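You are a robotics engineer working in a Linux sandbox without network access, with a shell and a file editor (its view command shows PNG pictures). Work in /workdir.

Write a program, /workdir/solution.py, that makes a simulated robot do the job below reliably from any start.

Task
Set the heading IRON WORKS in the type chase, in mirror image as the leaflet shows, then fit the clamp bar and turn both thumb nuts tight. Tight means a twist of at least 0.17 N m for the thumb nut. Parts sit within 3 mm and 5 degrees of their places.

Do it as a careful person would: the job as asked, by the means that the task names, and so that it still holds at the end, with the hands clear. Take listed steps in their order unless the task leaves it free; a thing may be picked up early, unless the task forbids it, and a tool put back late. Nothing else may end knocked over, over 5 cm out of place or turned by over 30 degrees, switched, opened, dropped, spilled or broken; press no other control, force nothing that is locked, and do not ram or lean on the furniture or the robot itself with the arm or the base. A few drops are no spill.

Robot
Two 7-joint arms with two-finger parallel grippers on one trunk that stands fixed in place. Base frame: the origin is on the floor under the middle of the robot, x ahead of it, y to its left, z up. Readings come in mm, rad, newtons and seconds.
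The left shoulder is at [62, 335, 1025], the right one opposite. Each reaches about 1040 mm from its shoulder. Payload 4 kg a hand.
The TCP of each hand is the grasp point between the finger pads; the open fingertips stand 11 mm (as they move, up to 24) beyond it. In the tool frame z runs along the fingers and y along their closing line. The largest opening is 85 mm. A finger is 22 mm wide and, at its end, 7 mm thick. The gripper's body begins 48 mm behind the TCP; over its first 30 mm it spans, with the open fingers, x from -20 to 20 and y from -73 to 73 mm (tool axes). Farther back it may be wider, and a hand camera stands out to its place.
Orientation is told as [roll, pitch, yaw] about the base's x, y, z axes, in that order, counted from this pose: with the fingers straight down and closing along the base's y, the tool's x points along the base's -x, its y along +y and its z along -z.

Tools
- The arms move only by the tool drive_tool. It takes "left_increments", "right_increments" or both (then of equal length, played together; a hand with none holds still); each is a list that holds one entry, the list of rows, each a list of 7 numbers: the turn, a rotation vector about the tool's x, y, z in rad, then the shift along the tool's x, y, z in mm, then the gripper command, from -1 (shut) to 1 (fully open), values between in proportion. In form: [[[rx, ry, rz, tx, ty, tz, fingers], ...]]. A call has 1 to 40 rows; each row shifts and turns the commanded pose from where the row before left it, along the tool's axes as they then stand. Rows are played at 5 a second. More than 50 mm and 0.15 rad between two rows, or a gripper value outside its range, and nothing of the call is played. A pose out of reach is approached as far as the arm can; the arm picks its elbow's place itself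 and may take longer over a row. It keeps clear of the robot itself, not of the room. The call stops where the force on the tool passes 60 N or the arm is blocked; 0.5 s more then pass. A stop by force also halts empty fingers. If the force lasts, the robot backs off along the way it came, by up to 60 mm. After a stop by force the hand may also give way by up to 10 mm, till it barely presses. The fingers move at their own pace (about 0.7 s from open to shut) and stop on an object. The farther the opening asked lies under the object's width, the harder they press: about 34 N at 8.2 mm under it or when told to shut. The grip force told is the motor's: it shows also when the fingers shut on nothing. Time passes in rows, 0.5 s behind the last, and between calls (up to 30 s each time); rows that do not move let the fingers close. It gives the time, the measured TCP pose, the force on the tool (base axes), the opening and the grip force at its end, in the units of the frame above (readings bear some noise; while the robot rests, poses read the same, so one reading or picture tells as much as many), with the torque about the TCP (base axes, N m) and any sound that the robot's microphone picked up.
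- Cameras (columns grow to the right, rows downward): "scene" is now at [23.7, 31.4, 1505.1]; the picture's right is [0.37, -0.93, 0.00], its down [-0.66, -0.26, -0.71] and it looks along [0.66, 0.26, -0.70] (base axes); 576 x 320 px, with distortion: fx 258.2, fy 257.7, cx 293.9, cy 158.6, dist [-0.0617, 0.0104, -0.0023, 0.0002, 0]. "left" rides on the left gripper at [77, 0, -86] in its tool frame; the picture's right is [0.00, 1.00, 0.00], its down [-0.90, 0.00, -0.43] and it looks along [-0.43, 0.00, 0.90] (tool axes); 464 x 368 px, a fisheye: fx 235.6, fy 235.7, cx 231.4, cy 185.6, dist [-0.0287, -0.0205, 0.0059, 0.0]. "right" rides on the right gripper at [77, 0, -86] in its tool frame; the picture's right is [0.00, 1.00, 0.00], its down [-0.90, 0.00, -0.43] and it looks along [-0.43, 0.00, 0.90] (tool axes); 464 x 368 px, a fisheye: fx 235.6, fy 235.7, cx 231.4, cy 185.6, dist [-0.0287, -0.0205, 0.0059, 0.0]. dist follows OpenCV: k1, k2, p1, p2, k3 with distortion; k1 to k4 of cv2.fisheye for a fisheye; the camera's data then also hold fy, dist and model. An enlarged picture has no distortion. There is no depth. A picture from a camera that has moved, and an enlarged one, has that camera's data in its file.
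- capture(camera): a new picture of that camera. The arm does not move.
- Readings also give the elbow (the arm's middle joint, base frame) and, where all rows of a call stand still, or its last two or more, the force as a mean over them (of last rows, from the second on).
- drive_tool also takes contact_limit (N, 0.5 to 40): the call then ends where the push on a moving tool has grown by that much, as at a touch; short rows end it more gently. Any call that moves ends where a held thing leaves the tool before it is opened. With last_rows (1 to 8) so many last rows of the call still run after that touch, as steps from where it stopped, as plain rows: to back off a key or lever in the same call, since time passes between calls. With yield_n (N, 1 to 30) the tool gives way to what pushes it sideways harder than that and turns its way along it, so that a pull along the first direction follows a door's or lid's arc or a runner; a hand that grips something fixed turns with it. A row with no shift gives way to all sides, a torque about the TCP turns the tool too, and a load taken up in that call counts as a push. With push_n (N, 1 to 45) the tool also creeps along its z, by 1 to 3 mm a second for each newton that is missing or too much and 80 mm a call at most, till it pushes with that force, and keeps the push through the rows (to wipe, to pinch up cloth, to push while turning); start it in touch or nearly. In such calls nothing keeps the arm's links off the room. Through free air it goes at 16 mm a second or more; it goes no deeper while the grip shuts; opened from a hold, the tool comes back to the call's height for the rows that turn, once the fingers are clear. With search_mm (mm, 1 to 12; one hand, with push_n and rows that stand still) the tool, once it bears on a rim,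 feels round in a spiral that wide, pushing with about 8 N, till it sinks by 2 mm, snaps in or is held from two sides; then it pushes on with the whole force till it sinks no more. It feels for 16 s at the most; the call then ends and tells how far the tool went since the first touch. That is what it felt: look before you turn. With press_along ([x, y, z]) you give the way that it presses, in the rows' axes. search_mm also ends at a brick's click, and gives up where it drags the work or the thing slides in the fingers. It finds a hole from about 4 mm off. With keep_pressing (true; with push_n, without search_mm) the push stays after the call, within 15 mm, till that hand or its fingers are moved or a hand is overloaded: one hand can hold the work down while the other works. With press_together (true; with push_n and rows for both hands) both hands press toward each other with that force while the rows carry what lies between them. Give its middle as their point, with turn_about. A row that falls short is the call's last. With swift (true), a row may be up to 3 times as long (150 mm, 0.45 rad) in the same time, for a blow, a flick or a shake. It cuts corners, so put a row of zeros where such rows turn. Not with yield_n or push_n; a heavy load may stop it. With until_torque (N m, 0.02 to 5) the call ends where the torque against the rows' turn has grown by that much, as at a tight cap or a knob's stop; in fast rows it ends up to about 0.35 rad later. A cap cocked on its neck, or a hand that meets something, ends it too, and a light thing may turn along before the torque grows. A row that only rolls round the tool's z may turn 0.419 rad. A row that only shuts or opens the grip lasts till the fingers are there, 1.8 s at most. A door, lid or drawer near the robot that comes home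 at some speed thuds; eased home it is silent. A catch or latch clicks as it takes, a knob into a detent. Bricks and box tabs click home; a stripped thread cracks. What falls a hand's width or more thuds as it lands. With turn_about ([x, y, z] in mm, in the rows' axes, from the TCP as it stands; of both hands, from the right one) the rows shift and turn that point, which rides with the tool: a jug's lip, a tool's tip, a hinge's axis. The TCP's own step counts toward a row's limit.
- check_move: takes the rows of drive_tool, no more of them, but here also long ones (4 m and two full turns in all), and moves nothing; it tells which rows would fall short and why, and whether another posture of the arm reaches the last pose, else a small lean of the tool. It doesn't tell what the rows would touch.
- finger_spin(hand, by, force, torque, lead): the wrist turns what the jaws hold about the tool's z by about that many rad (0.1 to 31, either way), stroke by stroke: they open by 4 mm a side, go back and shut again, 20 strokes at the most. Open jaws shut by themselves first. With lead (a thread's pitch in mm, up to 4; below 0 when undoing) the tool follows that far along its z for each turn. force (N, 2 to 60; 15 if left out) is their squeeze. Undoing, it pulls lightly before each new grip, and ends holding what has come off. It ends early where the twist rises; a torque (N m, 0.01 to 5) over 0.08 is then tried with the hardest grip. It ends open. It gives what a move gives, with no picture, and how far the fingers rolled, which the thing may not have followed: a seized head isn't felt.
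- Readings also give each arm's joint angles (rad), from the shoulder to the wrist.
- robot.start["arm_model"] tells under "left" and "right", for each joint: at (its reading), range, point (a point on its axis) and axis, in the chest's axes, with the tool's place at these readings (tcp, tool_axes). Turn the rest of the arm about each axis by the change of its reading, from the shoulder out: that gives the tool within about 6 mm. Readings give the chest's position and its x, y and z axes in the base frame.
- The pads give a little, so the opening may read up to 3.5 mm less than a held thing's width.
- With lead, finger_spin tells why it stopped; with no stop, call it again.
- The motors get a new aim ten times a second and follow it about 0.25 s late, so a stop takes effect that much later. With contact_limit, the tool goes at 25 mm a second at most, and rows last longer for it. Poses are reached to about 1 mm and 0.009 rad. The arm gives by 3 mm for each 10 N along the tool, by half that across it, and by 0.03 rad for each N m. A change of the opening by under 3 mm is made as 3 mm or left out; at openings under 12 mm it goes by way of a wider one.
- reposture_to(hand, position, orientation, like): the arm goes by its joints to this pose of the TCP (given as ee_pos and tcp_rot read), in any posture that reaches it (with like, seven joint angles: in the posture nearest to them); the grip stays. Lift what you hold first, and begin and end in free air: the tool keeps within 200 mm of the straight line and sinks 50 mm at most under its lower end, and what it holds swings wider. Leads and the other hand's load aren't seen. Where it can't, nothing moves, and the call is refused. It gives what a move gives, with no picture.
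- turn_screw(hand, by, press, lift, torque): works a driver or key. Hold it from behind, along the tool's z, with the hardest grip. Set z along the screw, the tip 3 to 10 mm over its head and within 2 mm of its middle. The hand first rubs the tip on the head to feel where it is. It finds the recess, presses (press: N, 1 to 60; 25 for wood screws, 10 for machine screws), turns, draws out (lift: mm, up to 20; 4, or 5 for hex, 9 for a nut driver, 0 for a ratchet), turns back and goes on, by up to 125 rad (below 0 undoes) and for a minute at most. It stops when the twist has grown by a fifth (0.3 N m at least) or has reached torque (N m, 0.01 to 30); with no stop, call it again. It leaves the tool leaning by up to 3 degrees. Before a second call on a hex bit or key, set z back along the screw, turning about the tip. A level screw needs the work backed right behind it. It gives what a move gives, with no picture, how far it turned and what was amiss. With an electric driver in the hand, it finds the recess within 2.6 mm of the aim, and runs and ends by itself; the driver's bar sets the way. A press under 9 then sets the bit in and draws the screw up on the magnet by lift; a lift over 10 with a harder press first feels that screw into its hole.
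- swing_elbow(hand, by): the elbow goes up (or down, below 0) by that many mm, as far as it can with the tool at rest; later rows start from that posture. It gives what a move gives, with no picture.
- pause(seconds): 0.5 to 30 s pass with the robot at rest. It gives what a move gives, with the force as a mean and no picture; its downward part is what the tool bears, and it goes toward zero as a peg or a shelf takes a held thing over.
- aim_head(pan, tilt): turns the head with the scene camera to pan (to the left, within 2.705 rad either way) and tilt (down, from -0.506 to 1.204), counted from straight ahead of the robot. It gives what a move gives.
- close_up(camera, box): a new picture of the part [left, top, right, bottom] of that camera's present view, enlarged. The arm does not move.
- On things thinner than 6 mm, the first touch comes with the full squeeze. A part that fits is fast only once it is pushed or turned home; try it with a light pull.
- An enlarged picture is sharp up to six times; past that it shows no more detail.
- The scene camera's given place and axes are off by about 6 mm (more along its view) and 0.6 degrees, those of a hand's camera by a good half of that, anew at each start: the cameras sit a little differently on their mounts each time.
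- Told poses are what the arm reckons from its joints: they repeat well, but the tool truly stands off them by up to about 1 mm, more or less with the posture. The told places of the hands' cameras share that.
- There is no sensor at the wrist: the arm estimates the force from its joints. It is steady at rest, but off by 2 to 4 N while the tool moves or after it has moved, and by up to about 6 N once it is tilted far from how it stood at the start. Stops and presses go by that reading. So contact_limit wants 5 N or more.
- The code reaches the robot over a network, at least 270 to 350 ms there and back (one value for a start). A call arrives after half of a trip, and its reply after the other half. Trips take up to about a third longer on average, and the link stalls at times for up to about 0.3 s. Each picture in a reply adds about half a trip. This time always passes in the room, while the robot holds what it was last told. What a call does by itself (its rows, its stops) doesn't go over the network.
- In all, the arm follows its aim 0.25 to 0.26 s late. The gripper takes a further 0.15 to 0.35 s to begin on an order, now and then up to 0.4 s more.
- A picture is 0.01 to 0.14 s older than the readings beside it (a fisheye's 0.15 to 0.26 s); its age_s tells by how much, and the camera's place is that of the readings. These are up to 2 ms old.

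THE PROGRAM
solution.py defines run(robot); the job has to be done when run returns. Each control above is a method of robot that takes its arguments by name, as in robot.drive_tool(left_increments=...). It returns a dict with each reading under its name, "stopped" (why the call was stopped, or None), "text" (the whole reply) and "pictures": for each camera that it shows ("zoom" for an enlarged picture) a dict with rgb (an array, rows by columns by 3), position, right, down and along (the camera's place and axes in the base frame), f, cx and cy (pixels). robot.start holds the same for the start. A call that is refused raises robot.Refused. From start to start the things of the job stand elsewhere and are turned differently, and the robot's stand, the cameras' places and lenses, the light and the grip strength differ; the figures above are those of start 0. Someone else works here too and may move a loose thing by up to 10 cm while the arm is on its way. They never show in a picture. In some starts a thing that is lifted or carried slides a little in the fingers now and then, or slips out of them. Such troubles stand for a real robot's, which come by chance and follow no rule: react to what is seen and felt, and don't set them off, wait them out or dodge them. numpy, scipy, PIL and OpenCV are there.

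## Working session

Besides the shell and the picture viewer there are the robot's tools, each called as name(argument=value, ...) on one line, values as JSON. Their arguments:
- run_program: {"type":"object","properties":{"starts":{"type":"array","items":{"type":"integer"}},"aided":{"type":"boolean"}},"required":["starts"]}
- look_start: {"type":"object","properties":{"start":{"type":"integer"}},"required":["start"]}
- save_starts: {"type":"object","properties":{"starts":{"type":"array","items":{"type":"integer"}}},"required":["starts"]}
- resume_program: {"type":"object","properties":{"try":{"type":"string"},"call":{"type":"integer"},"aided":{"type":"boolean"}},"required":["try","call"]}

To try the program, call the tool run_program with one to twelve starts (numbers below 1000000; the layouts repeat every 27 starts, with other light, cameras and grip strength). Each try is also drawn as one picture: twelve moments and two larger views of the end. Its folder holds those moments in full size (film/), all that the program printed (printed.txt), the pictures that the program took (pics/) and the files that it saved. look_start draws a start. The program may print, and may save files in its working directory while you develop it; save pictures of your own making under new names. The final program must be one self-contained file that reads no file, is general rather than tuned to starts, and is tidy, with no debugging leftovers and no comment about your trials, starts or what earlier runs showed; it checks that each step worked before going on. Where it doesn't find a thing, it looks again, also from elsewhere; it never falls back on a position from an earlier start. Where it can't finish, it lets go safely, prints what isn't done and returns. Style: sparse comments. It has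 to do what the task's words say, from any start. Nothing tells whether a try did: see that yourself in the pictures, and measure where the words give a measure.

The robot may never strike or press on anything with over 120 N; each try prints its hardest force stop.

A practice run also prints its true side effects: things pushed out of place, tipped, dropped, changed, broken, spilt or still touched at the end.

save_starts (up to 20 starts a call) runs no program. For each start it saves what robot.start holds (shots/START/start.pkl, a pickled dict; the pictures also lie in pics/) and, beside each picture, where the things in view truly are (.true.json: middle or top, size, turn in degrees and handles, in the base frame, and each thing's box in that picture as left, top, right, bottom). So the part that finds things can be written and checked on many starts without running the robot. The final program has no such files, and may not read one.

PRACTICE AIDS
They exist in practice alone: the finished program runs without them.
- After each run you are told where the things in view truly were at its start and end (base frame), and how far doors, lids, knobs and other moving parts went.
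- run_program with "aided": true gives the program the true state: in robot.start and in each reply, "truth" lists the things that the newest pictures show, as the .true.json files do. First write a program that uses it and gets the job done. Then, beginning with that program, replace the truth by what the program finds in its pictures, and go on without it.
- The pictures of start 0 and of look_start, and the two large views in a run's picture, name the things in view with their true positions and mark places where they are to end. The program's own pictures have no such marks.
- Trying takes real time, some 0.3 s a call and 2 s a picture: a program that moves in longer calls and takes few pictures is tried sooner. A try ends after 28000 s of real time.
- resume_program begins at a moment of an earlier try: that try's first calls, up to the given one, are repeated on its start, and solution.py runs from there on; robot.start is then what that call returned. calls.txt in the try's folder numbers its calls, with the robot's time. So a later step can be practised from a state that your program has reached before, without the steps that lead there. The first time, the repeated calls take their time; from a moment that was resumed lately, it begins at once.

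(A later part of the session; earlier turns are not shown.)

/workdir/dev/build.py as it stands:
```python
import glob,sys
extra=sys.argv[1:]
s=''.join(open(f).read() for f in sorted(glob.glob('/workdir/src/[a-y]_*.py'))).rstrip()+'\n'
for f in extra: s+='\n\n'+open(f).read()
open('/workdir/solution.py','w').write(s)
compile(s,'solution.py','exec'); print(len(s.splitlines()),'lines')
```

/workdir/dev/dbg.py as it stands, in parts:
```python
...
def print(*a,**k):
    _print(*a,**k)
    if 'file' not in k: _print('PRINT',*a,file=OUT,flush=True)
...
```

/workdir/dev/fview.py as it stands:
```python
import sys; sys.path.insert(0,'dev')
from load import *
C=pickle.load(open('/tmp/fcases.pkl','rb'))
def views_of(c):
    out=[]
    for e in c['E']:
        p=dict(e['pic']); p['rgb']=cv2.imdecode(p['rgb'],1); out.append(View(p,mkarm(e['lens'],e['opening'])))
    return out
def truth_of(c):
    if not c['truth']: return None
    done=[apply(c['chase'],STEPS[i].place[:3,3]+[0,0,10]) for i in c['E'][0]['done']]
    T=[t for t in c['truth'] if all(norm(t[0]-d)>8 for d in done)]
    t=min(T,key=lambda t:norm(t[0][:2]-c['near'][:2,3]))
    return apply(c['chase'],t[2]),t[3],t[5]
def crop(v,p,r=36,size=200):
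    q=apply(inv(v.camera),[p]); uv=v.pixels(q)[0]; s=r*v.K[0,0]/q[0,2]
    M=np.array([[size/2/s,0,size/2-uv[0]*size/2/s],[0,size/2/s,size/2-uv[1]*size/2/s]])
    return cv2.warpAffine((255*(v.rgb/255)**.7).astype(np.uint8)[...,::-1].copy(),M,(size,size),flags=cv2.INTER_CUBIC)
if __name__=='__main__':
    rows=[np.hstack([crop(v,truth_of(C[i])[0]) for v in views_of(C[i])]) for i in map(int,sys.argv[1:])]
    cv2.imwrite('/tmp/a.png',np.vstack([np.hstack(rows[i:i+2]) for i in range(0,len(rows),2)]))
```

```bash
cd /workdir; cat src/b_vision.py | sed -n 330,620p
```

```text
            if score > max(least, hits[0][0] - 0.1) and strength > contrast:
                guess = around @ flat(*(at * step - half), 0, yaw)
                if sort == "bar":
                    turns, how = [PI * reversed_bar(view, guess)], dict(starts=guesses((0, 1.5, 3), range(-4, 5, 2)))
                else:
                    turns, how = [0, PI] if sort == "chase" else [0], dict(reaches=(1.5 * step,) * 2 + REACHES[1:])
                fits = [refine([view], SHAPES[kind], guess @ flat(yaw=turn), spread, cover, **how) for turn in turns]
                options += [Part(kind, pose, (score + quality) / 2) for pose, quality in fits]
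        parts += best_first(options)[:1]
    return distinct([part for part in parts if sort != "letter" or inked(view, part)])


def ink_levels(view, kind, pose):
    """How dark a letter's face is, and how much darker the letter itself."""
    image, _ = view.plan(pose @ flat(z=BODY + 2), 20)
    ink = features(image, view.wood)["ink"]
    glyph = draw(GLYPHS[kind], 0, 20)
    face = ink[(draw([footprint(kind, -0.5)], 0, 20) > 0.5) & (cv2.dilate(glyph, np.ones((3, 3))) < 0.3)].mean()
    return face, ink[glyph > 0.9].mean() - face


def inked(view, part):
    """Tells a letter on a light face from a shadow of much the same shape."""
    face, contrast = ink_levels(view, part.kind, part.pose)
    return face < (0.03 if part.kind == "I" else 0.3) and contrast > 0.45


def reversed_bar(view, pose):
    """Whether the red edge of a bar lies on the other side than this pose has it."""
    image, seen = view.plan(pose @ flat(z=10), 48)
    red = np.where(seen, hues(image)[0], -1)
    near, far = (red[:, 48 + side * np.arange(16, 28)].max(1) for side in (1, -1))
    return np.percentile(far, 70) > np.percentile(near, 70)


def overlap(a, b):
    def inside(p, q):
        return box_distance(apply(inv(q.pose), p.centre), q.shape.box) < p.shape.size.min() / 2 - 3
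    return inside(a, b) or inside(b, a)


def best_first(parts):
    return sorted(parts, key=lambda part: -part.score)


def distinct(parts):
    kept = []
    for part in best_first(parts):
        if not any(overlap(part, other) for other in kept):
            kept.append(part)
    return kept


def sort_of(kind):
    return "letter" if kind in GLYPHS else kind


def edge_maps(view, scale):
    """For eight directions, whether an edge runs that way near each pixel of the shrunken picture."""
    small = cv2.resize(view.smooth, None, fx=2 * scale, fy=2 * scale, interpolation=cv2.INTER_AREA)
    dx, dy = (cv2.Sobel(small, cv2.CV_32F, *order) / 8 for order in ((1, 0), (0, 1)))
    slopes = np.array([norm(dy * np.cos(a) - dx * np.sin(a), axis=2) for a in np.arange(8) * PI / 8])
    slopes /= small.mean(2) + 40
    steepest = slopes.max(0) + 1e-6
    maps = np.clip(steepest / 0.04 - 0.3, 0, 1) * (slopes / steepest) ** 10
    maps = np.array([cv2.resize(cv2.dilate(m.astype(np.float32), np.ones((3, 3))), None, fx=0.5, fy=0.5,
                                interpolation=cv2.INTER_AREA) for m in maps])
    return ndimage.gaussian_filter(maps - 0.5 * maps.mean(0), (0, 0.5, 0.5))


def orientations(kind):
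    ups = np.array([d for d in itertools.product(range(-3, 4), repeat=3) if max(np.abs(d)) == 3], float)
    if kind == "nut":
        ups = np.array([(np.sin(a), 0, np.cos(a)) for a in np.arange(7) * PI / 12])
    elif kind == "bar":
        ups = np.array([(x, y, 1) for x in np.arange(-5, 6) / 6 for y in np.arange(-4, 5) / 9])
    elif SHAPES[kind].period < 2 * PI:
        ups = ups[ups[:, 1] >= 0]
    turns = np.arange(0, 2 * PI - 0.01, PI / (30 if kind == "bar" else 12))
    return np.array([flat(yaw=turn)[:3, :3] @ righting(up)[:3, :3] for up in ups for turn in turns])


def edge_scores(view, kind, turns, centres):
    """How well the edges of a part match a picture, for each orientation and each of some nearby centres."""
    to_camera = inv(view.camera)
    middle = centres.mean(0)
    uv = view.pixels(apply(to_camera, middle + np.vstack([np.zeros(3), np.eye(3)])))
    scale = apply(to_camera, middle)[2] / view.K[0, 0] / 1.6
    project = scale * (uv[1:] - uv[0]).T @ turns
    s = SHAPES[kind].samples
    eye = view.camera[:3, 3] - middle
    eye = eye / norm(eye) @ turns
    weight = facing(s, eye @ s[:, 6:9].T, eye @ s[:, 9:12].T) * np.where(s[:, 12] == EITHER, 1, 0.4)
    weight /= weight.sum(1, keepdims=True) + 10
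    offset = np.rint(project @ (s[:, :3] - centre_of(kind)[:3, 3]).T).astype(int)
    tangent = project @ s[:, 3:6].T
    direction = np.rint(np.arctan2(tangent[:, 1], tangent[:, 0]) * 8 / PI).astype(int) % 8
    half = abs(offset).max()
    size = 2 * half + 1
    cell = (direction * size + offset[:, 1] + half) * size + offset[:, 0] + half
    used = np.nonzero(weight)
    templates = sparse.csr_matrix((weight[used].astype(np.float32), (used[0], cell[used])), (len(turns), 8 * size ** 2))
    maps = edge_maps(view, scale)
    at = np.rint((view.pixels(apply(to_camera, centres)) + 0.5) * scale - 0.5).astype(int)
    at, back = np.unique(np.clip(at, 0, np.array(maps.shape[:0:-1]) - 1), axis=0, return_inverse=True)
    windows = sliding_window_view(np.pad(maps, ((0, 0), (half, half), (half, half))), (size, size), (1, 2))
    return (templates @ np.moveaxis(windows[:, at[:, 1], at[:, 0]], 1, 3).reshape(-1, len(at)))[:, back.ravel()]


def depth_in(points, solids):
    """How deep each point lies in the solids; below zero, about how far it is from them."""
    depths = []
    for pose, (low, high) in solids:
        local = apply(inv(pose), points)
        depths.append(np.minimum(local - low, high - local).min(-1))
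    return np.max(depths, axis=0)


@functools.cache
def skin(letter):
    """Samples of a letter block's faces, weighted 1 where these are inked and else 0."""
    shape = Shape(SHAPES[letter].size)
    box, = shape.solids = SHAPES[letter].solids
    glyph = draw(GLYPHS[letter], 0, 20)
    rows = [[*s[:2], BODY + RELIEF / 2, *EX, *s[9:12], *s[9:12], BOTH, 1] for s in SHAPES[letter].samples
            if s[12] == OUTLINE]
    for k, side in itertools.product(range(3), (0, 1)):
        normal = np.eye(3)[k] * (2 * side - 1)
        ranges = [np.arange(low + 1.5, high - 1, 2) for low, high in zip(*box)]
        ranges[k] = [box[side][k]]
        for x, y, z in itertools.product(*ranges):
            ink = glyph[round(y) + 20, round(x) + 20] if normal[2] > 0 else 0
            if not 0 < ink < 0.9:
                rows.append([x, y, z + RELIEF * ink, *EX, *normal, *normal, BOTH, ink > 0])
    shape.samples = np.array(rows)
    return shape


def ink_match(views, letter, pose, cover):
    """Above 0 where pictures are dark just where a letter block in this pose has its ink."""
    rows = []
    for view in views:
        local = inv(view.camera) @ pose
        s = visible_samples(view, skin(letter), local, view.gripper() + cover)
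        u, v = np.rint(view.pixels(apply(local, s[:, :3]))).astype(int).T
        eye = inv(local)[:3, 3]
        rows.append([abs(s[:, 6:9] @ eye) / norm(eye), features(view.smooth[v, u], view.wood)["ink"], s[:, 13]])
    area, dark, inky = np.hstack(rows)
    glyph, bare = area * inky, area * (1 - inky)
    contrast = glyph @ (dark - 0.3) / (glyph.sum() + 10)
    blots = bare @ np.clip(3 * dark - 1, 0, 1) / (bare.sum() + 1)
    return 0.8 * contrast - blots


def likely_poses(views, kind, around, radius, solids):
    size, turns = SHAPES[kind].size, orientations(kind)
    tile = np.mgrid[-19:20:2.0, -19:20:2.0, 4:52:2.5].reshape(3, -1).T
    hits = []
    for offset in np.mgrid[-80:81:40, -80:81:40, 0:1].reshape(3, -1).T:
        if norm(offset) > radius:
            continue
        centres = around + offset + tile
        gap = -depth_in(centres, solids)
        centres = centres[(gap > size.min() / 2 - 3) & (gap < norm(np.sort(size)[:2]) / 2 + 4)]
        if len(centres):
            scores = sum(edge_scores(view, kind, turns, centres) for view in views)
            hits += [(scores[i, j], turns[i], centres[j]) for i, j in enumerate(scores.argmax(1))]
    body = apply(inv(centre_of(kind)), SHAPES[kind].samples[::3, :3])
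    tried = []
    for _, turn, centre in sorted(hits, key=lambda hit: -hit[0])[:3000]:
        if len(tried) < 80 and depth_in(body @ turn.T + centre, solids).max() < 5 and not any(
                norm(centre - c) < 5 and np.trace(turn.T @ t) > 2.85 for t, c in tried):
            tried.append((turn, centre))
    return [frame(centre, rotation_vector(turn)) @ inv(centre_of(kind)) for turn, centre in tried]


def find_fallen(views, kind, around, radius, solids):
    """The ways in which a part may lie among the solids within radius of a point on the table, best first."""
    shape, middle = SHAPES[kind], centre_of(kind)
    if kind in GLYPHS:
        shape = Shape(shape.size)
        shape.cuboid(*SHAPES[kind].solids[0])
    cover = solids + [(flat(*around), ((-500, -500, -50), (500, 500, 0)))]

    def fitted(guess, reaches=REACHES, level=False):
        spread, grid = ((5, 5, 1, 0.02, 0.02, 10), SMALL_MOVES) if level else (ANY_POSE, None)
        pose, quality = refine(views, shape, guess, spread, cover, reaches, frame((guess @ middle)[:3, 3]), grid=grid)
        if kind in GLYPHS:
            quality += ink_match(views, kind, pose, cover)
        points = apply(pose, SHAPES[kind].samples[:, :3])
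        sunk = depth_in(points, cover).max()
        stance = 0.05 if level else 0 if solids and depth_in(points, solids).max() > -3 else -0.2
        return Part(kind, pose, quality + stance - 0.1 * max(0, sunk - 2, -sunk - 2.5))

    found = [fitted(guess, (3, 2.5) + REACHES) for guess in likely_poses(views, kind, around, radius, cover)]
    for part in best_first(found)[:5]:
        for pose in swapped(part, 9) if kind in GLYPHS else [part.pose]:
            lying = laid_flat(kind, pose, around[2] + np.array([0, FLOOR, RAIL_TOP]))
            found += [fitted(pose)] + ([] if lying is None else [fitted(lying, REACHES[3:], True)])
    return best_first(found)


def table_level(views, aims):
    """The height at which neighbouring pictures of the table agree best."""
    def texture(view, plane):
        image, seen = view.plan(plane, 120, step=3.0)
        grey = np.log(image.mean(2) + 20)
        return np.clip(grey - cv2.GaussianBlur(grey, (0, 0), 3), -0.1, 0.1), seen

    def agreement(z):
        total = 0.0
        for i in range(len(views) - 1):
            plane = flat(*(aims[i] + aims[i + 1])[:2] / 2, z)
            (a, seen_a), (b, seen_b) = texture(views[i], plane), texture(views[i + 1], plane)
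            a, b = a[seen_a & seen_b], b[seen_a & seen_b]
            total += a @ b / (norm(a) * norm(b) + 1)
        return total

    return max(aims[0][2] + np.arange(-120, 121, 6), key=agreement)


def pad_sights(views):
    return [(view, pad_shape(view.opening), lambda x: inv(MOUNT @ nudge(np.pad(x, (0, 3)))), []) for view in views]


def lens_by_pads(views):
    """Roughly how a camera sits on its mount, by where it sees the finger pads."""
    starts = itertools.product(range(-8, 9, 2), range(-8, 9, 2), range(-16, 17, 4))
    return np.pad(best_fit(pad_sights(views), (6, 6, 8), starts, (2, 1.5, 1), (1, 0.7, 0.6))[0], (0, 3))


def calibrate(pad_views, chase_views, chase):
    """Fits how the camera sits on its mount together with the chase's pose; returns the quality and both."""
    def chase_at(x):
        return chase @ nudge([*x[6:9], 0, 0, x[9]])

    def sight(view):
        return view, SHAPES["chase"], lambda x: inv(view.told @ nudge(x)) @ chase_at(x), view.gripper()

    sights = pad_sights(pad_views) + [sight(view) for view in chase_views]
    rough = lens_by_pads(pad_views)
    starts = [np.array([*rough, *shift, 0]) for shift in itertools.product((-4, 0, 4), repeat=3)]
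    for _ in range(4):
        x, quality = best_fit(sights, (5, 5, 6, 0.6, 0.6, 0.6, 8, 8, 10, 5), starts, (3, 2.5, 2, 1.5, 1),
                              (1.5, 1, 1, 0.7, 0.6, 0.6))
        chase = chase_at(x)
    return quality, x[:6], chase


class Table:
    """Where the table top is bare or holds only parts, and how far that is from what stands behind it."""
    STEP, HALF = 4.0, 700.0

    def __init__(self, views, middle, chase):
        self.middle = middle
        wood, glares = False, []
        for view in views:
            image, seen = view.plan(middle, self.HALF, step=self.STEP)
            maps = features(image, view.wood)
            wood = wood | (seen & maps["wood"] & (maps["cold"] < 0.3))
            shades = maps["cold"], np.log(image.mean(2) + 20)
            change = np.max([ndimage.morphological_gradient(shade, 3) for shade in shades], axis=0)
            glares.append(seen & (maps["cold"] < 0.6) & (change < 0.15) & (image[..., 0] > 0.9 * view.wood[0]))
        top = cv2.morphologyEx(wood.astype(np.uint8), cv2.MORPH_OPEN, np.ones((3, 3)))
        cv2.fillConvexPoly(top, self.cells(apply(chase, np.pad(footprint("chase", 8), ((0, 0), (0, 1))))), 1)
        labels = ndimage.label(top)[0]
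        top = labels == labels[tuple(self.cells(chase[:3, 3])[::-1])]
        # Glare is as pale as the floor, but no edge parts it from the wood.
        for glare in glares:
            seeds = ndimage.binary_erosion(top & wood & glare, iterations=2)
            top |= ndimage.binary_dilation(ndimage.binary_propagation(seeds, mask=glare))
        top = ndimage.binary_fill_holes(cv2.morphologyEx(top.astype(np.uint8), cv2.MORPH_CLOSE, np.ones((13, 13))))
        self.inside = ndimage.distance_transform_edt(top) * self.STEP
        behind = ~top & np.maximum.accumulate(top, axis=1)
        self.room = (ndimage.distance_transform_edt(~behind) - ndimage.distance_transform_edt(behind)) * self.STEP

    def cells(self, points):
        at = (np.asarray(points)[..., :2] - self.middle[:2, 3] + self.HALF) / self.STEP
        return np.clip(np.rint(at), 0, 2 * self.HALF / self.STEP).astype(np.int32)

    def margin(self, points):
        return self.inside[tuple(self.cells(points).T[::-1])]

    def room_at(self, points):
        """Leaflet stands recede from their feet, so there is more room higher up."""
        recess = np.interp(points[:, 2] - self.middle[2, 3], (0, 160, 285, 330), (0, 40, 40, 400))
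        return self.room[tuple(self.cells(points).T[::-1])] + recess
```

```bash
cd /workdir; python - <<'E'
import pickle
C=pickle.load(open('/tmp/fcases.pkl','rb')); print(len(C))
E
(timeout 550 python dev/ffall.py 0 2 4 6 8 10 12 14 16 18 20 22 > /tmp/o1 2>&1 & timeout 550 python dev/ffall.py 1 3 5 7 9 11 13 15 17 19 21 23 > /tmp/o2 2>&1; wait); cat /tmp/o1 /tmp/o2 | cut -c1-150
```

```text
45
0 nut 75 q 0.69 up [0.69 0.01 0.73] tilt 43 true None next (0.53, 92) 8s [array(None, dtype=object), array(None, dtype=object)]
2 O 75 q 0.93 up [ 0.01 -0.37  0.93] tilt 22 true (20, array([-2.3,  1.4, -0.7])) next (0.44, 90) 18s [array(None, dtype=object), array(None, dtype=ob
4 W 75 q 1.14 up [-0.    0.03  1.  ] tilt 2 true (0, array([-1.7,  0.8, -0.5])) next (0.57, 178) 19s [array(None, dtype=object), array(None, dtype=obj
6 O 100 q 0.98 up [-0. -0.  1.] tilt 0 true (0, array([-1.1,  1.7, -0.3])) next (0.5, 92) 24s [array(None, dtype=object), array(None, dtype=object)]
8 O 125 q 0.95 up [-0. -0.  1.] tilt 0 true (0, array([-1.2,  1.9, -0.1])) next (0.53, 179) 61s [array(None, dtype=object), array(None, dtype=object)]
10 O 150 q 0.88 up [ 0. -0.  1.] tilt 0 true (0, array([-0.8,  2.1, -0.5])) next (0.51, 0) 65s [array(None, dtype=object), array(None, dtype=object)]
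12 O 150 q 0.94 up [0. 0. 1.] tilt 0 true (0, array([-0.7,  2. , -0.6])) next (0.53, 178) 70s [array(None, dtype=object), array(None, dtype=object)]
14 R 75 q 0.92 up [-0.   -0.52  0.85] tilt 31 true (31, array([-2.2,  1. , -0.1])) next (0.66, 149) 13s [array(None, dtype=object), array(None, dtype=
16 K 100 q 0.94 up [-1.  0. -0.] tilt 90 true (90, array([ 1.1,  3.1, -0.3])) next (0.92, 90) 24s [array(None, dtype=object), array(None, dtype=object
18 bar 100 q 0.65 up [-0.57  0.    0.82] tilt 35 true (35, array([-2.4,  0.9, -0.6])) next (0.4, 3) 12s [array(None, dtype=object), array(None, dtype=
20 bar 125 q 0.62 up [-0.57 -0.    0.82] tilt 35 true (35, array([-2.3,  0.9, -0.8])) next (0.52, 20) 150s [array(None, dtype=object), array(None, dty
1 I 75 q 1.02 up [-0.    0.42  0.91] tilt 25 true (24, array([-2.5,  0.6, -0.9])) next (0.75, 155) 10s [array(None, dtype=object), array(None, dtype=o
3 N 75 q 0.93 up [0. 0. 1.] tilt 0 true (0, array([-2.4,  1.1, -0.5])) next (0.35, 154) 18s [array(None, dtype=object), array(None, dtype=object)]
5 O 75 q 1.07 up [-0. -0.  1.] tilt 0 true (0, array([-1.2,  1.5, -0.5])) next (0.42, 179) 25s [array(None, dtype=object), array(None, dtype=object)]
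7 O 100 q 1.10 up [-0. -0.  1.] tilt 0 true (0, array([-1. ,  1.7, -0.5])) next (0.44, 93) 58s [array(None, dtype=object), array(None, dtype=object)]
9 O 125 q 0.94 up [ 0. -0.  1.] tilt 0 true (0, array([-1.1,  1.8, -0.4])) next (0.59, 19) 20s [array(None, dtype=object), array(None, dtype=object)]
11 O 150 q 0.98 up [-0. -0.  1.] tilt 0 true (0, array([-1.1,  2.1, -0.4])) next (0.59, 178) 18s [array(None, dtype=object), array(None, dtype=object)
13 O 150 q 0.90 up [ 0. -0.  1.] tilt 0 true (0, array([-0.8,  2. , -0.3])) next (0.55, 178) 17s [array(None, dtype=object), array(None, dtype=object)
15 K 75 q 0.05 up [0.94 0.26 0.21] tilt 78 true (90, array([94.9, 99.1, 22.7])) next (0.03, 154) 14s [array(None, dtype=object), array(None, dtype=obj
17 bar 75 q 0.76 up [-0.57 -0.    0.82] tilt 35 true (35, array([-2.4,  0.8, -0.7])) next (0.58, 20) 16s [array(None, dtype=object), array(None, dtype
19 bar 100 q 0.73 up [-0.57 -0.    0.82] tilt 35 true (35, array([-2.4,  0.7, -1.1])) next (0.41, 22) 152s [array(None, dtype=object), array(None, dty
21 bar 125 q 0.63 up [-0.57  0.    0.82] tilt 35 true (35, array([-2.3,  0.9, -1. ])) next (0.48, 20) 131s [array(None, dtype=object), array(None, dty
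```

```bash
cd /workdir; cp -r src src_v5; python dev/build.py dev/dbg.py dev/drop.py
```

```text
2170 lines
```

run_program(starts=[124,119,127,111], aided=true)

```text
start 124: the program ran to its end; ended at 1740 s after 653 calls; force stops 0; side effects: none; picture: runs/028_start124/film.png
truly, at the start (base frame, mm): type chase middle [691.0, 238.0, 755.0], turned -97.0 degrees; spacing block middle [551.0, -27.0, 749.0], turned 157.0 degrees; letter i block middle [627.0, 546.0, 752.0], turned -137.0 degrees; letter r block middle [813.0, 311.0, 752.0], turned 97.0 degrees; letter o block middle [556.0, 127.0, 752.0], turned -84.0 degrees; letter n block middle [604.0, 466.0, 752.0], turned 151.0 degrees; spacing block middle [733.0, 484.0, 749.0], turned -158.0 degrees; letter w block middle [572.0, 226.0, 752.0], turned 107.0 degrees; letter o block middle [669.0, 394.0, 752.0], turned -22.0 degrees; letter r block middle [760.0, 397.0, 752.0], turned -32.0 degrees; letter k block middle [583.0, 295.0, 752.0], turned 28.0 degrees; letter s block middle [536.0, 475.0, 752.0], turned -15.0 degrees; clamp bar middle [580.0, -152.0, 745.0], turned 167.0 degrees; thumb nut middle [633.0, 89.0, 746.0], turned -20.0 degrees; thumb nut middle [694.0, -33.0, 746.0], turned -128.0 degrees; letter e block middle [690.0, 560.0, 752.0], turned -90.0 degrees
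truly, at the end (base frame, mm): type chase middle [691.0, 239.0, 755.0], turned -97.0 degrees; spacing block middle [717.0, 268.0, 759.0], turned 83.0 degrees; letter i block middle [706.0, 176.0, 762.0], turned -97.0 degrees; letter r block middle [667.0, 228.0, 762.0], turned -97.0 degrees; letter o block middle [664.0, 205.0, 762.0], turned -97.0 degrees; letter n block middle [714.0, 244.0, 762.0], turned 83.0 degrees; spacing block middle [704.0, 160.0, 759.0], turned 83.0 degrees; letter w block middle [660.0, 174.0, 762.0], turned -97.0 degrees; letter o block middle [711.0, 217.0, 762.0], turned 83.0 degrees; letter r block middle [708.0, 194.0, 762.0], turned -97.0 degrees; letter k block middle [670.0, 251.0, 762.0], turned -97.0 degrees; letter s block middle [673.0, 273.0, 762.0], turned -97.0 degrees; clamp bar middle [699.0, 305.0, 755.0], turned -97.0 degrees; thumb nut middle [730.0, 309.0, 770.0], turned -158.0 degrees; thumb nut middle [670.0, 316.0, 770.0], turned -16.0 degrees; chalk pack middle [670.0, -515.0, 750.0], turned 0.0 degrees
O in line 1: it slipped out of the fingers; trying again
N in line 1: it slipped out of the fingers; trying again
spacer in line 1: it slipped out of the fingers; trying again
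W in line 2: it slipped out of the fingers; trying again
R in line 2: it slipped out of the fingers; trying again
S in line 2: it slipped out of the fingers; trying again
clamp bar: it slipped out of the fingers; trying again
thumb nut 2: it slipped out of the fingers; trying again
Not done: thumb nut 1, thumb nut 2

start 119: the program ran to its end; ended at 2146 s after 822 calls; force stops 0; side effects: none; picture: runs/028_start119/film.png
truly, at the start (base frame, mm): type chase middle [666.0, 256.0, 755.0], turned 102.0 degrees; spacing block middle [795.0, 129.0, 749.0], turned 52.0 degrees; letter i block middle [809.0, 380.0, 752.0], turned 84.0 degrees; letter r block middle [640.0, 606.0, 752.0], turned -70.0 degrees; letter o block middle [782.0, 237.0, 752.0], turned 151.0 degrees; letter n block middle [636.0, 513.0, 752.0], turned -85.0 degrees; spacing block middle [590.0, 621.0, 749.0], turned -165.0 degrees; letter w block middle [776.0, -87.0, 752.0], turned 81.0 degrees; letter o block middle [732.0, 428.0, 752.0], turned 67.0 degrees; letter r block middle [547.0, 477.0, 752.0], turned 83.0 degrees; letter k block middle [552.0, 101.0, 752.0], turned -43.0 degrees; letter s block middle [723.0, 482.0, 752.0], turned 73.0 degrees; clamp bar middle [642.0, 4.0, 745.0], turned 14.0 degrees; thumb nut middle [649.0, -115.0, 746.0], turned 60.0 degrees; thumb nut middle [553.0, 34.0, 746.0], turned 128.0 degrees; letter e block middle [690.0, 560.0, 752.0], turned -90.0 degrees
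truly, at the end (base frame, mm): type chase middle [666.0, 256.0, 755.0], turned 102.0 degrees; spacing block middle [650.0, 220.0, 759.0], turned 102.0 degrees; letter i block middle [631.0, 310.0, 762.0], turned -78.0 degrees; letter r block middle [635.0, 293.0, 762.0], turned 102.0 degrees; letter o block middle [680.0, 297.0, 762.0], turned 102.0 degrees; letter n block middle [645.0, 243.0, 762.0], turned -78.0 degrees; spacing block middle [628.0, 326.0, 759.0], turned -78.0 degrees; letter w block middle [674.0, 328.0, 762.0], turned 102.0 degrees; letter o block middle [640.0, 270.0, 762.0], turned -78.0 degrees; letter r block middle [685.0, 274.0, 762.0], turned 102.0 degrees; letter k block middle [690.0, 251.0, 762.0], turned 102.0 degrees; letter s block middle [694.0, 229.0, 762.0], turned 102.0 degrees; clamp bar middle [679.0, 192.0, 755.0], turned 102.0 degrees; thumb nut middle [710.0, 190.0, 770.0], turned -45.0 degrees; thumb nut middle [652.0, 178.0, 770.0], turned -147.0 degrees; chalk pack middle [670.0, -515.0, 750.0], turned 0.0 degrees
I in line 1: it slipped out of the fingers; trying again
R in line 1: it slipped out of the fingers; trying again
O in line 1: it slipped out of the fingers; trying again
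N in line 1: it slipped out of the fingers; trying again
spacer in line 1: it slipped out of the fingers; trying again
W in line 2: it slipped out of the fingers; trying again
O in line 2: it slipped out of the fingers; trying again
K in line 2: it slipped out of the fingers; trying again
S in line 2: it slipped out of the fingers; trying again
thumb nut 1: it slipped out of the fingers; trying again
thumb nut 2: it slipped out of the fingers; trying again
Not done: thumb nut 1, thumb nut 2

start 127: the program ran to its end; ended at 5780 s after 1740 calls; force stops 0; side effects: none; picture: runs/028_start127/film.png
truly, at the start (base frame, mm): type chase middle [643.0, 242.0, 755.0], turned -154.0 degrees; spacing block middle [661.0, 63.0, 749.0], turned -75.0 degrees; letter i block middle [716.0, 408.0, 752.0], turned -33.0 degrees; letter r block middle [637.0, 383.0, 752.0], turned -90.0 degrees; letter o block middle [571.0, 115.0, 752.0], turned 77.0 degrees; letter n block middle [635.0, 541.0, 752.0], turned 98.0 degrees; spacing block middle [738.0, 506.0, 749.0], turned -38.0 degrees; letter w block middle [648.0, -47.0, 752.0], turned -13.0 degrees; letter o block middle [718.0, 456.0, 752.0], turned -74.0 degrees; letter r block middle [668.0, 660.0, 752.0], turned 138.0 degrees; letter k block middle [721.0, 98.0, 752.0], turned 18.0 degrees; letter s block middle [562.0, 412.0, 752.0], turned 84.0 degrees; clamp bar middle [771.0, 1.0, 745.0], turned 117.0 degrees; thumb nut middle [772.0, -110.0, 746.0], turned -71.0 degrees; thumb nut middle [661.0, 3.0, 746.0], turned 18.0 degrees; letter e block middle [690.0, 610.0, 752.0], turned -90.0 degrees
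truly, at the end (base frame, mm): type chase middle [643.0, 242.0, 755.0], turned -154.0 degrees; spacing block middle [584.0, 188.0, 759.0], turned 26.0 degrees; letter i block middle [599.0, 195.0, 762.0], turned 26.0 degrees; letter r block middle [615.0, 203.0, 762.0], turned -154.0 degrees; letter o block middle [600.0, 246.0, 762.0], turned 26.0 degrees; letter n block middle [661.0, 225.0, 762.0], turned 26.0 degrees; spacing block middle [682.0, 236.0, 760.0], turned 43.0 degrees; letter w block middle [572.0, 232.0, 762.0], turned -154.0 degrees; letter o block middle [636.0, 214.0, 762.0], turned 26.0 degrees; letter r block middle [621.0, 257.0, 762.0], turned -154.0 degrees; letter k block middle [642.0, 267.0, 762.0], turned -154.0 degrees; letter s block middle [662.0, 277.0, 762.0], turned -154.0 degrees; clamp bar middle [744.0, 220.0, 763.0], turned -141.0 degrees; thumb nut middle [772.0, -110.0, 746.0], turned -71.0 degrees; thumb nut middle [661.0, 3.0, 746.0], turned 18.0 degrees; chalk pack middle [670.0, -465.0, 750.0], turned 0.0 degrees
spacer in line 1: it slipped out of the fingers; trying again
I in line 1: it slipped out of the fingers; trying again
R in line 1: it slipped out of the fingers; trying again
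O in line 1: it slipped out of the fingers; trying again
N in line 1: it slipped out of the fingers; trying again
spacer in line 1: it slipped out of the fingers; trying again
W in line 2: it slipped out of the fingers; trying again
O in line 2: it slipped out of the fingers; trying again
R in line 2: it slipped out of the fingers; trying again
K in line 2: it slipped out of the fingers; trying again
K in line 2: the fingers did not close on it; trying again
S in line 2: it slipped out of the fingers; trying again
clamp bar: it slipped out of the fingers; trying again
clamp bar: a bar is missing; trying again
clamp bar: a bar is missing; trying again
clamp bar: a bar is missing; trying again
clamp bar: a bar is missing; trying again
clamp bar: a bar is missing; trying again
clamp bar: a bar is missing; trying again
clamp bar: a bar is missing; trying again
clamp bar: a bar is missing; trying again
clamp bar: a bar is missing; trying again
Not done: clamp bar, thumb nut 1, thumb nut 2

start 111: the program ran to its end; ended at 3280 s after 1156 calls; force stops 0; side effects: none; picture: runs/028_start111/film.png
truly, at the start (base frame, mm): type chase middle [720.0, 246.0, 755.0], turned -90.0 degrees; spacing block middle [625.0, 349.0, 749.0], turned 125.0 degrees; letter i block middle [715.0, 402.0, 752.0], turned 106.0 degrees; letter r block middle [679.0, 447.0, 752.0], turned 83.0 degrees; letter o block middle [556.0, -5.0, 752.0], turned 124.0 degrees; letter n block middle [677.0, 611.0, 752.0], turned -66.0 degrees; spacing block middle [818.0, 415.0, 749.0], turned -98.0 degrees; letter w block middle [821.0, 231.0, 752.0], turned 66.0 degrees; letter o block middle [552.0, 317.0, 752.0], turned 20.0 degrees; letter r block middle [564.0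, 375.0, 752.0], turned 111.0 degrees; letter k block middle [746.0, 101.0, 752.0], turned 61.0 degrees; letter s block middle [754.0, 455.0, 752.0], turned -6.0 degrees; clamp bar middle [662.0, -6.0, 745.0], turned 152.0 degrees; thumb nut middle [637.0, 100.0, 746.0], turned 39.0 degrees; thumb nut middle [671.0, -183.0, 746.0], turned -166.0 degrees; letter e block middle [690.0, 560.0, 752.0], turned -90.0 degrees
truly, at the end (base frame, mm): type chase middle [720.0, 246.0, 755.0], turned -90.0 degrees; spacing block middle [743.0, 170.0, 759.0], turned 90.0 degrees; letter i block middle [743.0, 186.0, 762.0], turned -90.0 degrees; letter r block middle [698.0, 233.0, 762.0], turned -90.0 degrees; letter o block middle [697.0, 209.0, 762.0], turned -90.0 degrees; letter n block middle [742.0, 255.0, 762.0], turned 90.0 degrees; spacing block middle [742.0, 279.0, 759.0], turned 90.0 degrees; letter w block middle [697.0, 178.0, 762.0], turned -90.0 degrees; letter o block middle [743.0, 228.0, 762.0], turned 90.0 degrees; letter r block middle [742.0, 204.0, 762.0], turned -90.0 degrees; letter k block middle [697.0, 256.0, 762.0], turned -90.0 degrees; letter s block middle [697.0, 278.0, 762.0], turned -90.0 degrees; clamp bar middle [719.0, 313.0, 755.0], turned -89.0 degrees; thumb nut middle [749.0, 321.0, 770.0], turned 37.0 degrees; thumb nut middle [689.0, 320.0, 770.0], turned 28.0 degrees; chalk pack middle [670.0, -515.0, 750.0], turned 0.0 degrees
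spacer in line 1: it slipped out of the fingers; trying again
spacer in line 1: it slipped out of the fingers; trying again
I in line 1: it slipped out of the fingers; trying again
I in line 1: it slipped out of the fingers; trying again
R in line 1: it slipped out of the fingers; trying again
O in line 1: it slipped out of the fingers; trying again
N in line 1: it slipped out of the fingers; trying again
spacer in line 1: it slipped out of the fingers; trying again
W in line 2: it slipped out of the fingers; trying again
O in line 2: the fingers did not close on it; trying again
O in line 2: the fingers did not close on it; trying again
O in line 2: it slipped out of the fingers; trying again
R in line 2: it slipped out of the fingers; trying again
K in line 2: it slipped out of the fingers; trying again
S in line 2: it slipped out of the fingers; trying again
clamp bar: it slipped out of the fingers; trying again
thumb nut 1: it slipped out of the fingers; trying again
thumb nut 2: it slipped out of the fingers; trying again
Not done: thumb nut 1, thumb nut 2
```

```bash
cd /workdir; f=runs/028_start127/trace.txt; n=$(grep -n "STEP clamp bar" $f | head -1 | cut -d: -f1); tail -n +$n $f | grep -v " pic \| l t \| r t " | cut -c1-260 | head -60; tail -1 runs/028_*/trace.txt
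```

```text
STEP clamp bar
RECHECK True ('bar', 772.2, 2.1, 745.2, 'up', 0.0, 0.0, 1.0, 'yaw', 117, 'q', 0.8) right 12.0
PICKED ('bar', 772.2, 2.1, 745.2, 'up', 0.0, 0.0, 1.0, 'yaw', 117, 'q', 0.8) right 46.0 [-0.   0.2  0. ]
RECHECK True ('bar', 706.2, 103.0, 745.2, 'up', 0.0, 0.0, 1.0, 'yaw', 117, 'q', 0.77) left 12.0
PICKED ('bar', 706.2, 103.0, 745.2, 'up', 0.0, 0.0, 1.0, 'yaw', 117, 'q', 0.77) left 46 [0. 0. 0.]
HOLD bar [-1.62 -0.05 -0.01] [-0.18  0.01 -0.59] q 0.69
HOLD bar [-0.82 -0.   -1.04] [-0.24  0.04 -0.29] q 0.93
DROP moving clamp bar 40.13985544849542
LOSE ('bar', 717.8, 246.2, 790.9, 'up', 0.0, 0.0, 1.0, 'yaw', -139, 'q', 0.77)
TRUTH bar [([744.0, 220.0, 763.0], 'in chase', [-80.7, 65.3, 23.0], -141.0, 'tilt', 21)]
PRINT clamp bar: it slipped out of the fingers; trying again
CHASE True [642.77 243.21 740.  ] -153.9
LOCATE bar False
TRUTH bar [([744.0, 220.0, 763.0], 'in chase', [-80.7, 65.4, 23.0], -141.0, 'tilt', 21)]
LOCATE bar False
TRUTH bar [([744.0, 220.0, 763.0], 'in chase', [-80.7, 65.4, 23.0], -141.0, 'tilt', 21)]
CHASE True [642.98 243.48 740.02] -153.9
LOCATE bar False
TRUTH bar [([744.0, 220.0, 763.0], 'in chase', [-80.3, 65.6, 23.0], -141.0, 'tilt', 21)]
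CHASE True [642.44 243.11 740.03] -153.9
LOCATE bar False
TRUTH bar [([744.0, 220.0, 763.0], 'in chase', [-81.0, 65.5, 23.0], -141.0, 'tilt', 21)]
CHASE True [642.95 242.89 740.16] -153.9
LOCATE bar False
TRUTH bar [([744.0, 220.0, 763.0], 'in chase', [-80.7, 65.0, 22.8], -141.0, 'tilt', 21)]
PRINT clamp bar: a bar is missing; trying again
CHASE True [642.86 243.1  740.14] -153.9
LOCATE bar False
TRUTH bar [([744.0, 220.0, 763.0], 'in chase', [-80.7, 65.3, 22.9], -141.0, 'tilt', 21)]
LOCATE bar False
TRUTH bar [([744.0, 220.0, 763.0], 'in chase', [-80.7, 65.3, 22.9], -141.0, 'tilt', 21)]
CHASE True [642.96 243.43 740.1 ] -153.9
LOCATE bar False
TRUTH bar [([744.0, 220.0, 763.0], 'in chase', [-80.4, 65.5, 22.9], -141.0, 'tilt', 21)]
CHASE True [642.56 243.22 740.22] -153.9
LOCATE bar False
TRUTH bar [([744.0, 220.0, 763.0], 'in chase', [-80.9, 65.5, 22.8], -141.0, 'tilt', 21)]
CHASE True [642.84 242.79 740.47] -153.9
LOCATE bar False
TRUTH bar [([744.0, 220.0, 763.0], 'in chase', [-80.8, 65.0, 22.5], -141.0, 'tilt', 21)]
PRINT clamp bar: a bar is missing; trying again
CHASE True [642.81 242.95 740.2 ] -153.9
LOCATE bar False
TRUTH bar [([744.0, 220.0, 763.0], 'in chase', [-80.8, 65.1, 22.8], -141.0, 'tilt', 21)]
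LOCATE bar False
TRUTH bar [([744.0, 220.0, 763.0], 'in chase', [-80.8, 65.1, 22.8], -141.0, 'tilt', 21)]
CHASE True [643.   243.85 739.92] -154.0
LOCATE bar False
TRUTH bar [([744.0, 220.0, 763.0], 'in chase', [-80.3, 65.7, 23.1], -141.0, 'tilt', 21)]
CHASE True [642.82 243.38 739.92] -153.9
LOCATE bar False
TRUTH bar [([744.0, 220.0, 763.0], 'in chase', [-80.6, 65.5, 23.1], -141.0, 'tilt', 21)]
CHASE True [642.9  243.02 740.05] -154.0
LOCATE bar False
TRUTH bar [([744.0, 220.0, 763.0], 'in chase', [-80.7, 65.1, 22.9], -141.0, 'tilt', 21)]
PRINT clamp bar: a bar is missing; trying again
CHASE True [642.86 243.15 740.14] -153.9
LOCATE bar False
TRUTH bar [([744.0, 220.0, 763.0], 'in chase', [-80.6, 65.3, 22.9], -141.0, 'tilt', 21)]
LOCATE bar Falsetail: option used in invalid context -- 1
```

View /workdir/runs/028_start127/film.png

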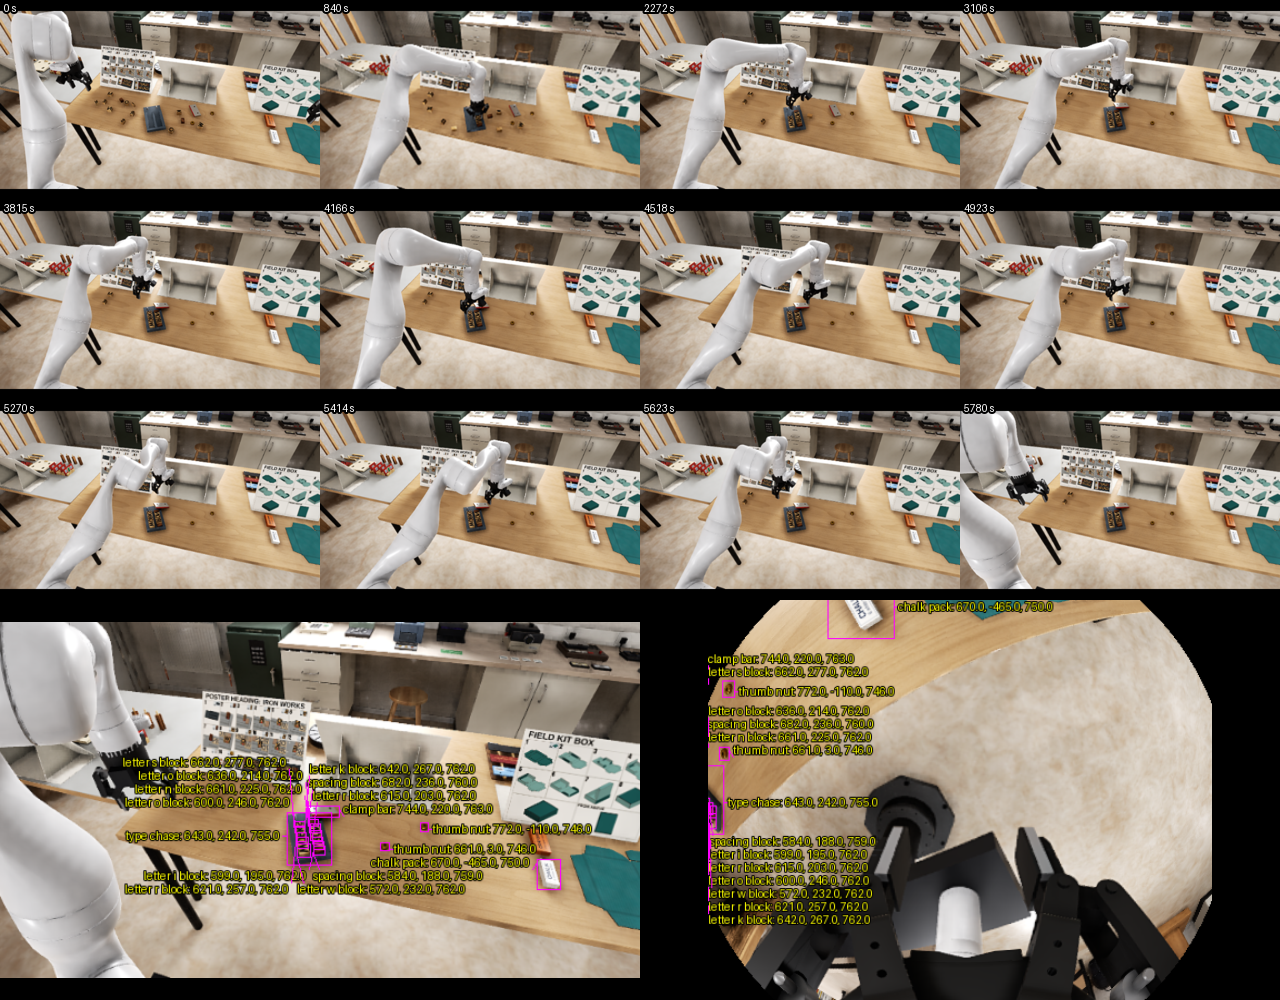

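```bash
cd /workdir; cat dev/fcases.py dev/fview.py; for f in runs/028_*/trace.txt; do tail -n1 $f; done
```

```text
import sys; sys.path.insert(0,'dev')
from load import *
import re,os
cases=[]
for f in sorted(glob.glob('runs/0*/trace.txt')):
    T=open(f).read().split('\n')
    if not any(l.startswith('LOCATE') for l in T) or f<'runs/018': continue
    L=pickle.load(open(f.replace('trace.txt','log.pkl'),'rb'))
    for i,l in enumerate(T):
        if not l.startswith('LOCATE'): continue
        pics=[int(x.split()[2]) for x in T[:i] if ' pic ' in x and 'look_from_sides<locate' in x][-3:]
        kind=l.split()[1]; e=L[pics[0]]
        lost=[p for k,p in e['lost'] if k==kind]
        truth=eval(T[i+1][T[i+1].index('['):]) if T[i+1].startswith('TRUTH') else None
        nxt=L[pics[-1]+1] if pics[-1]+1<len(L) else e
        if lost: cases.append(dict(run=f[5:-10],kind=kind,near=lost[0],E=[L[p] for p in pics],truth=truth,chase=nxt['chase'],old=l))
pickle.dump(cases,open('/tmp/fcases.pkl','wb'))
for i,c in enumerate(cases): print(i,c['run'],c['old'][7:90],round(c['E'][0]['pic']['f']))
import sys; sys.path.insert(0,'dev')
from load import *
C=pickle.load(open('/tmp/fcases.pkl','rb'))
def views_of(c):
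    out=[]
    for e in c['E']:
        p=dict(e['pic']); p['rgb']=cv2.imdecode(p['rgb'],1); out.append(View(p,mkarm(e['lens'],e['opening'])))
    return out
def truth_of(c):
    if not c['truth']: return None
    done=[apply(c['chase'],STEPS[i].place[:3,3]+[0,0,10]) for i in c['E'][0]['done']]
    T=[t for t in c['truth'] if all(norm(t[0]-d)>8 for d in done)]
    t=min(T,key=lambda t:norm(t[0][:2]-c['near'][:2,3]))
    return apply(c['chase'],t[2]),t[3],t[5]
def crop(v,p,r=36,size=200):
    q=apply(inv(v.camera),[p]); uv=v.pixels(q)[0]; s=r*v.K[0,0]/q[0,2]
    M=np.array([[size/2/s,0,size/2-uv[0]*size/2/s],[0,size/2/s,size/2-uv[1]*size/2/s]])
    return cv2.warpAffine((255*(v.rgb/255)**.7).astype(np.uint8)[...,::-1].copy(),M,(size,size),flags=cv2.INTER_CUBIC)
if __name__=='__main__':
    rows=[np.hstack([crop(v,truth_of(C[i])[0]) for v in views_of(C[i])]) for i in map(int,sys.argv[1:])]
    cv2.imwrite('/tmp/a.png',np.vstack([np.hstack(rows[i:i+2]) for i in range(0,len(rows),2)]))
real 3549 cpu 977
real 2381 cpu 541
real 1999 cpu 464
real 7886 cpu 3580
```

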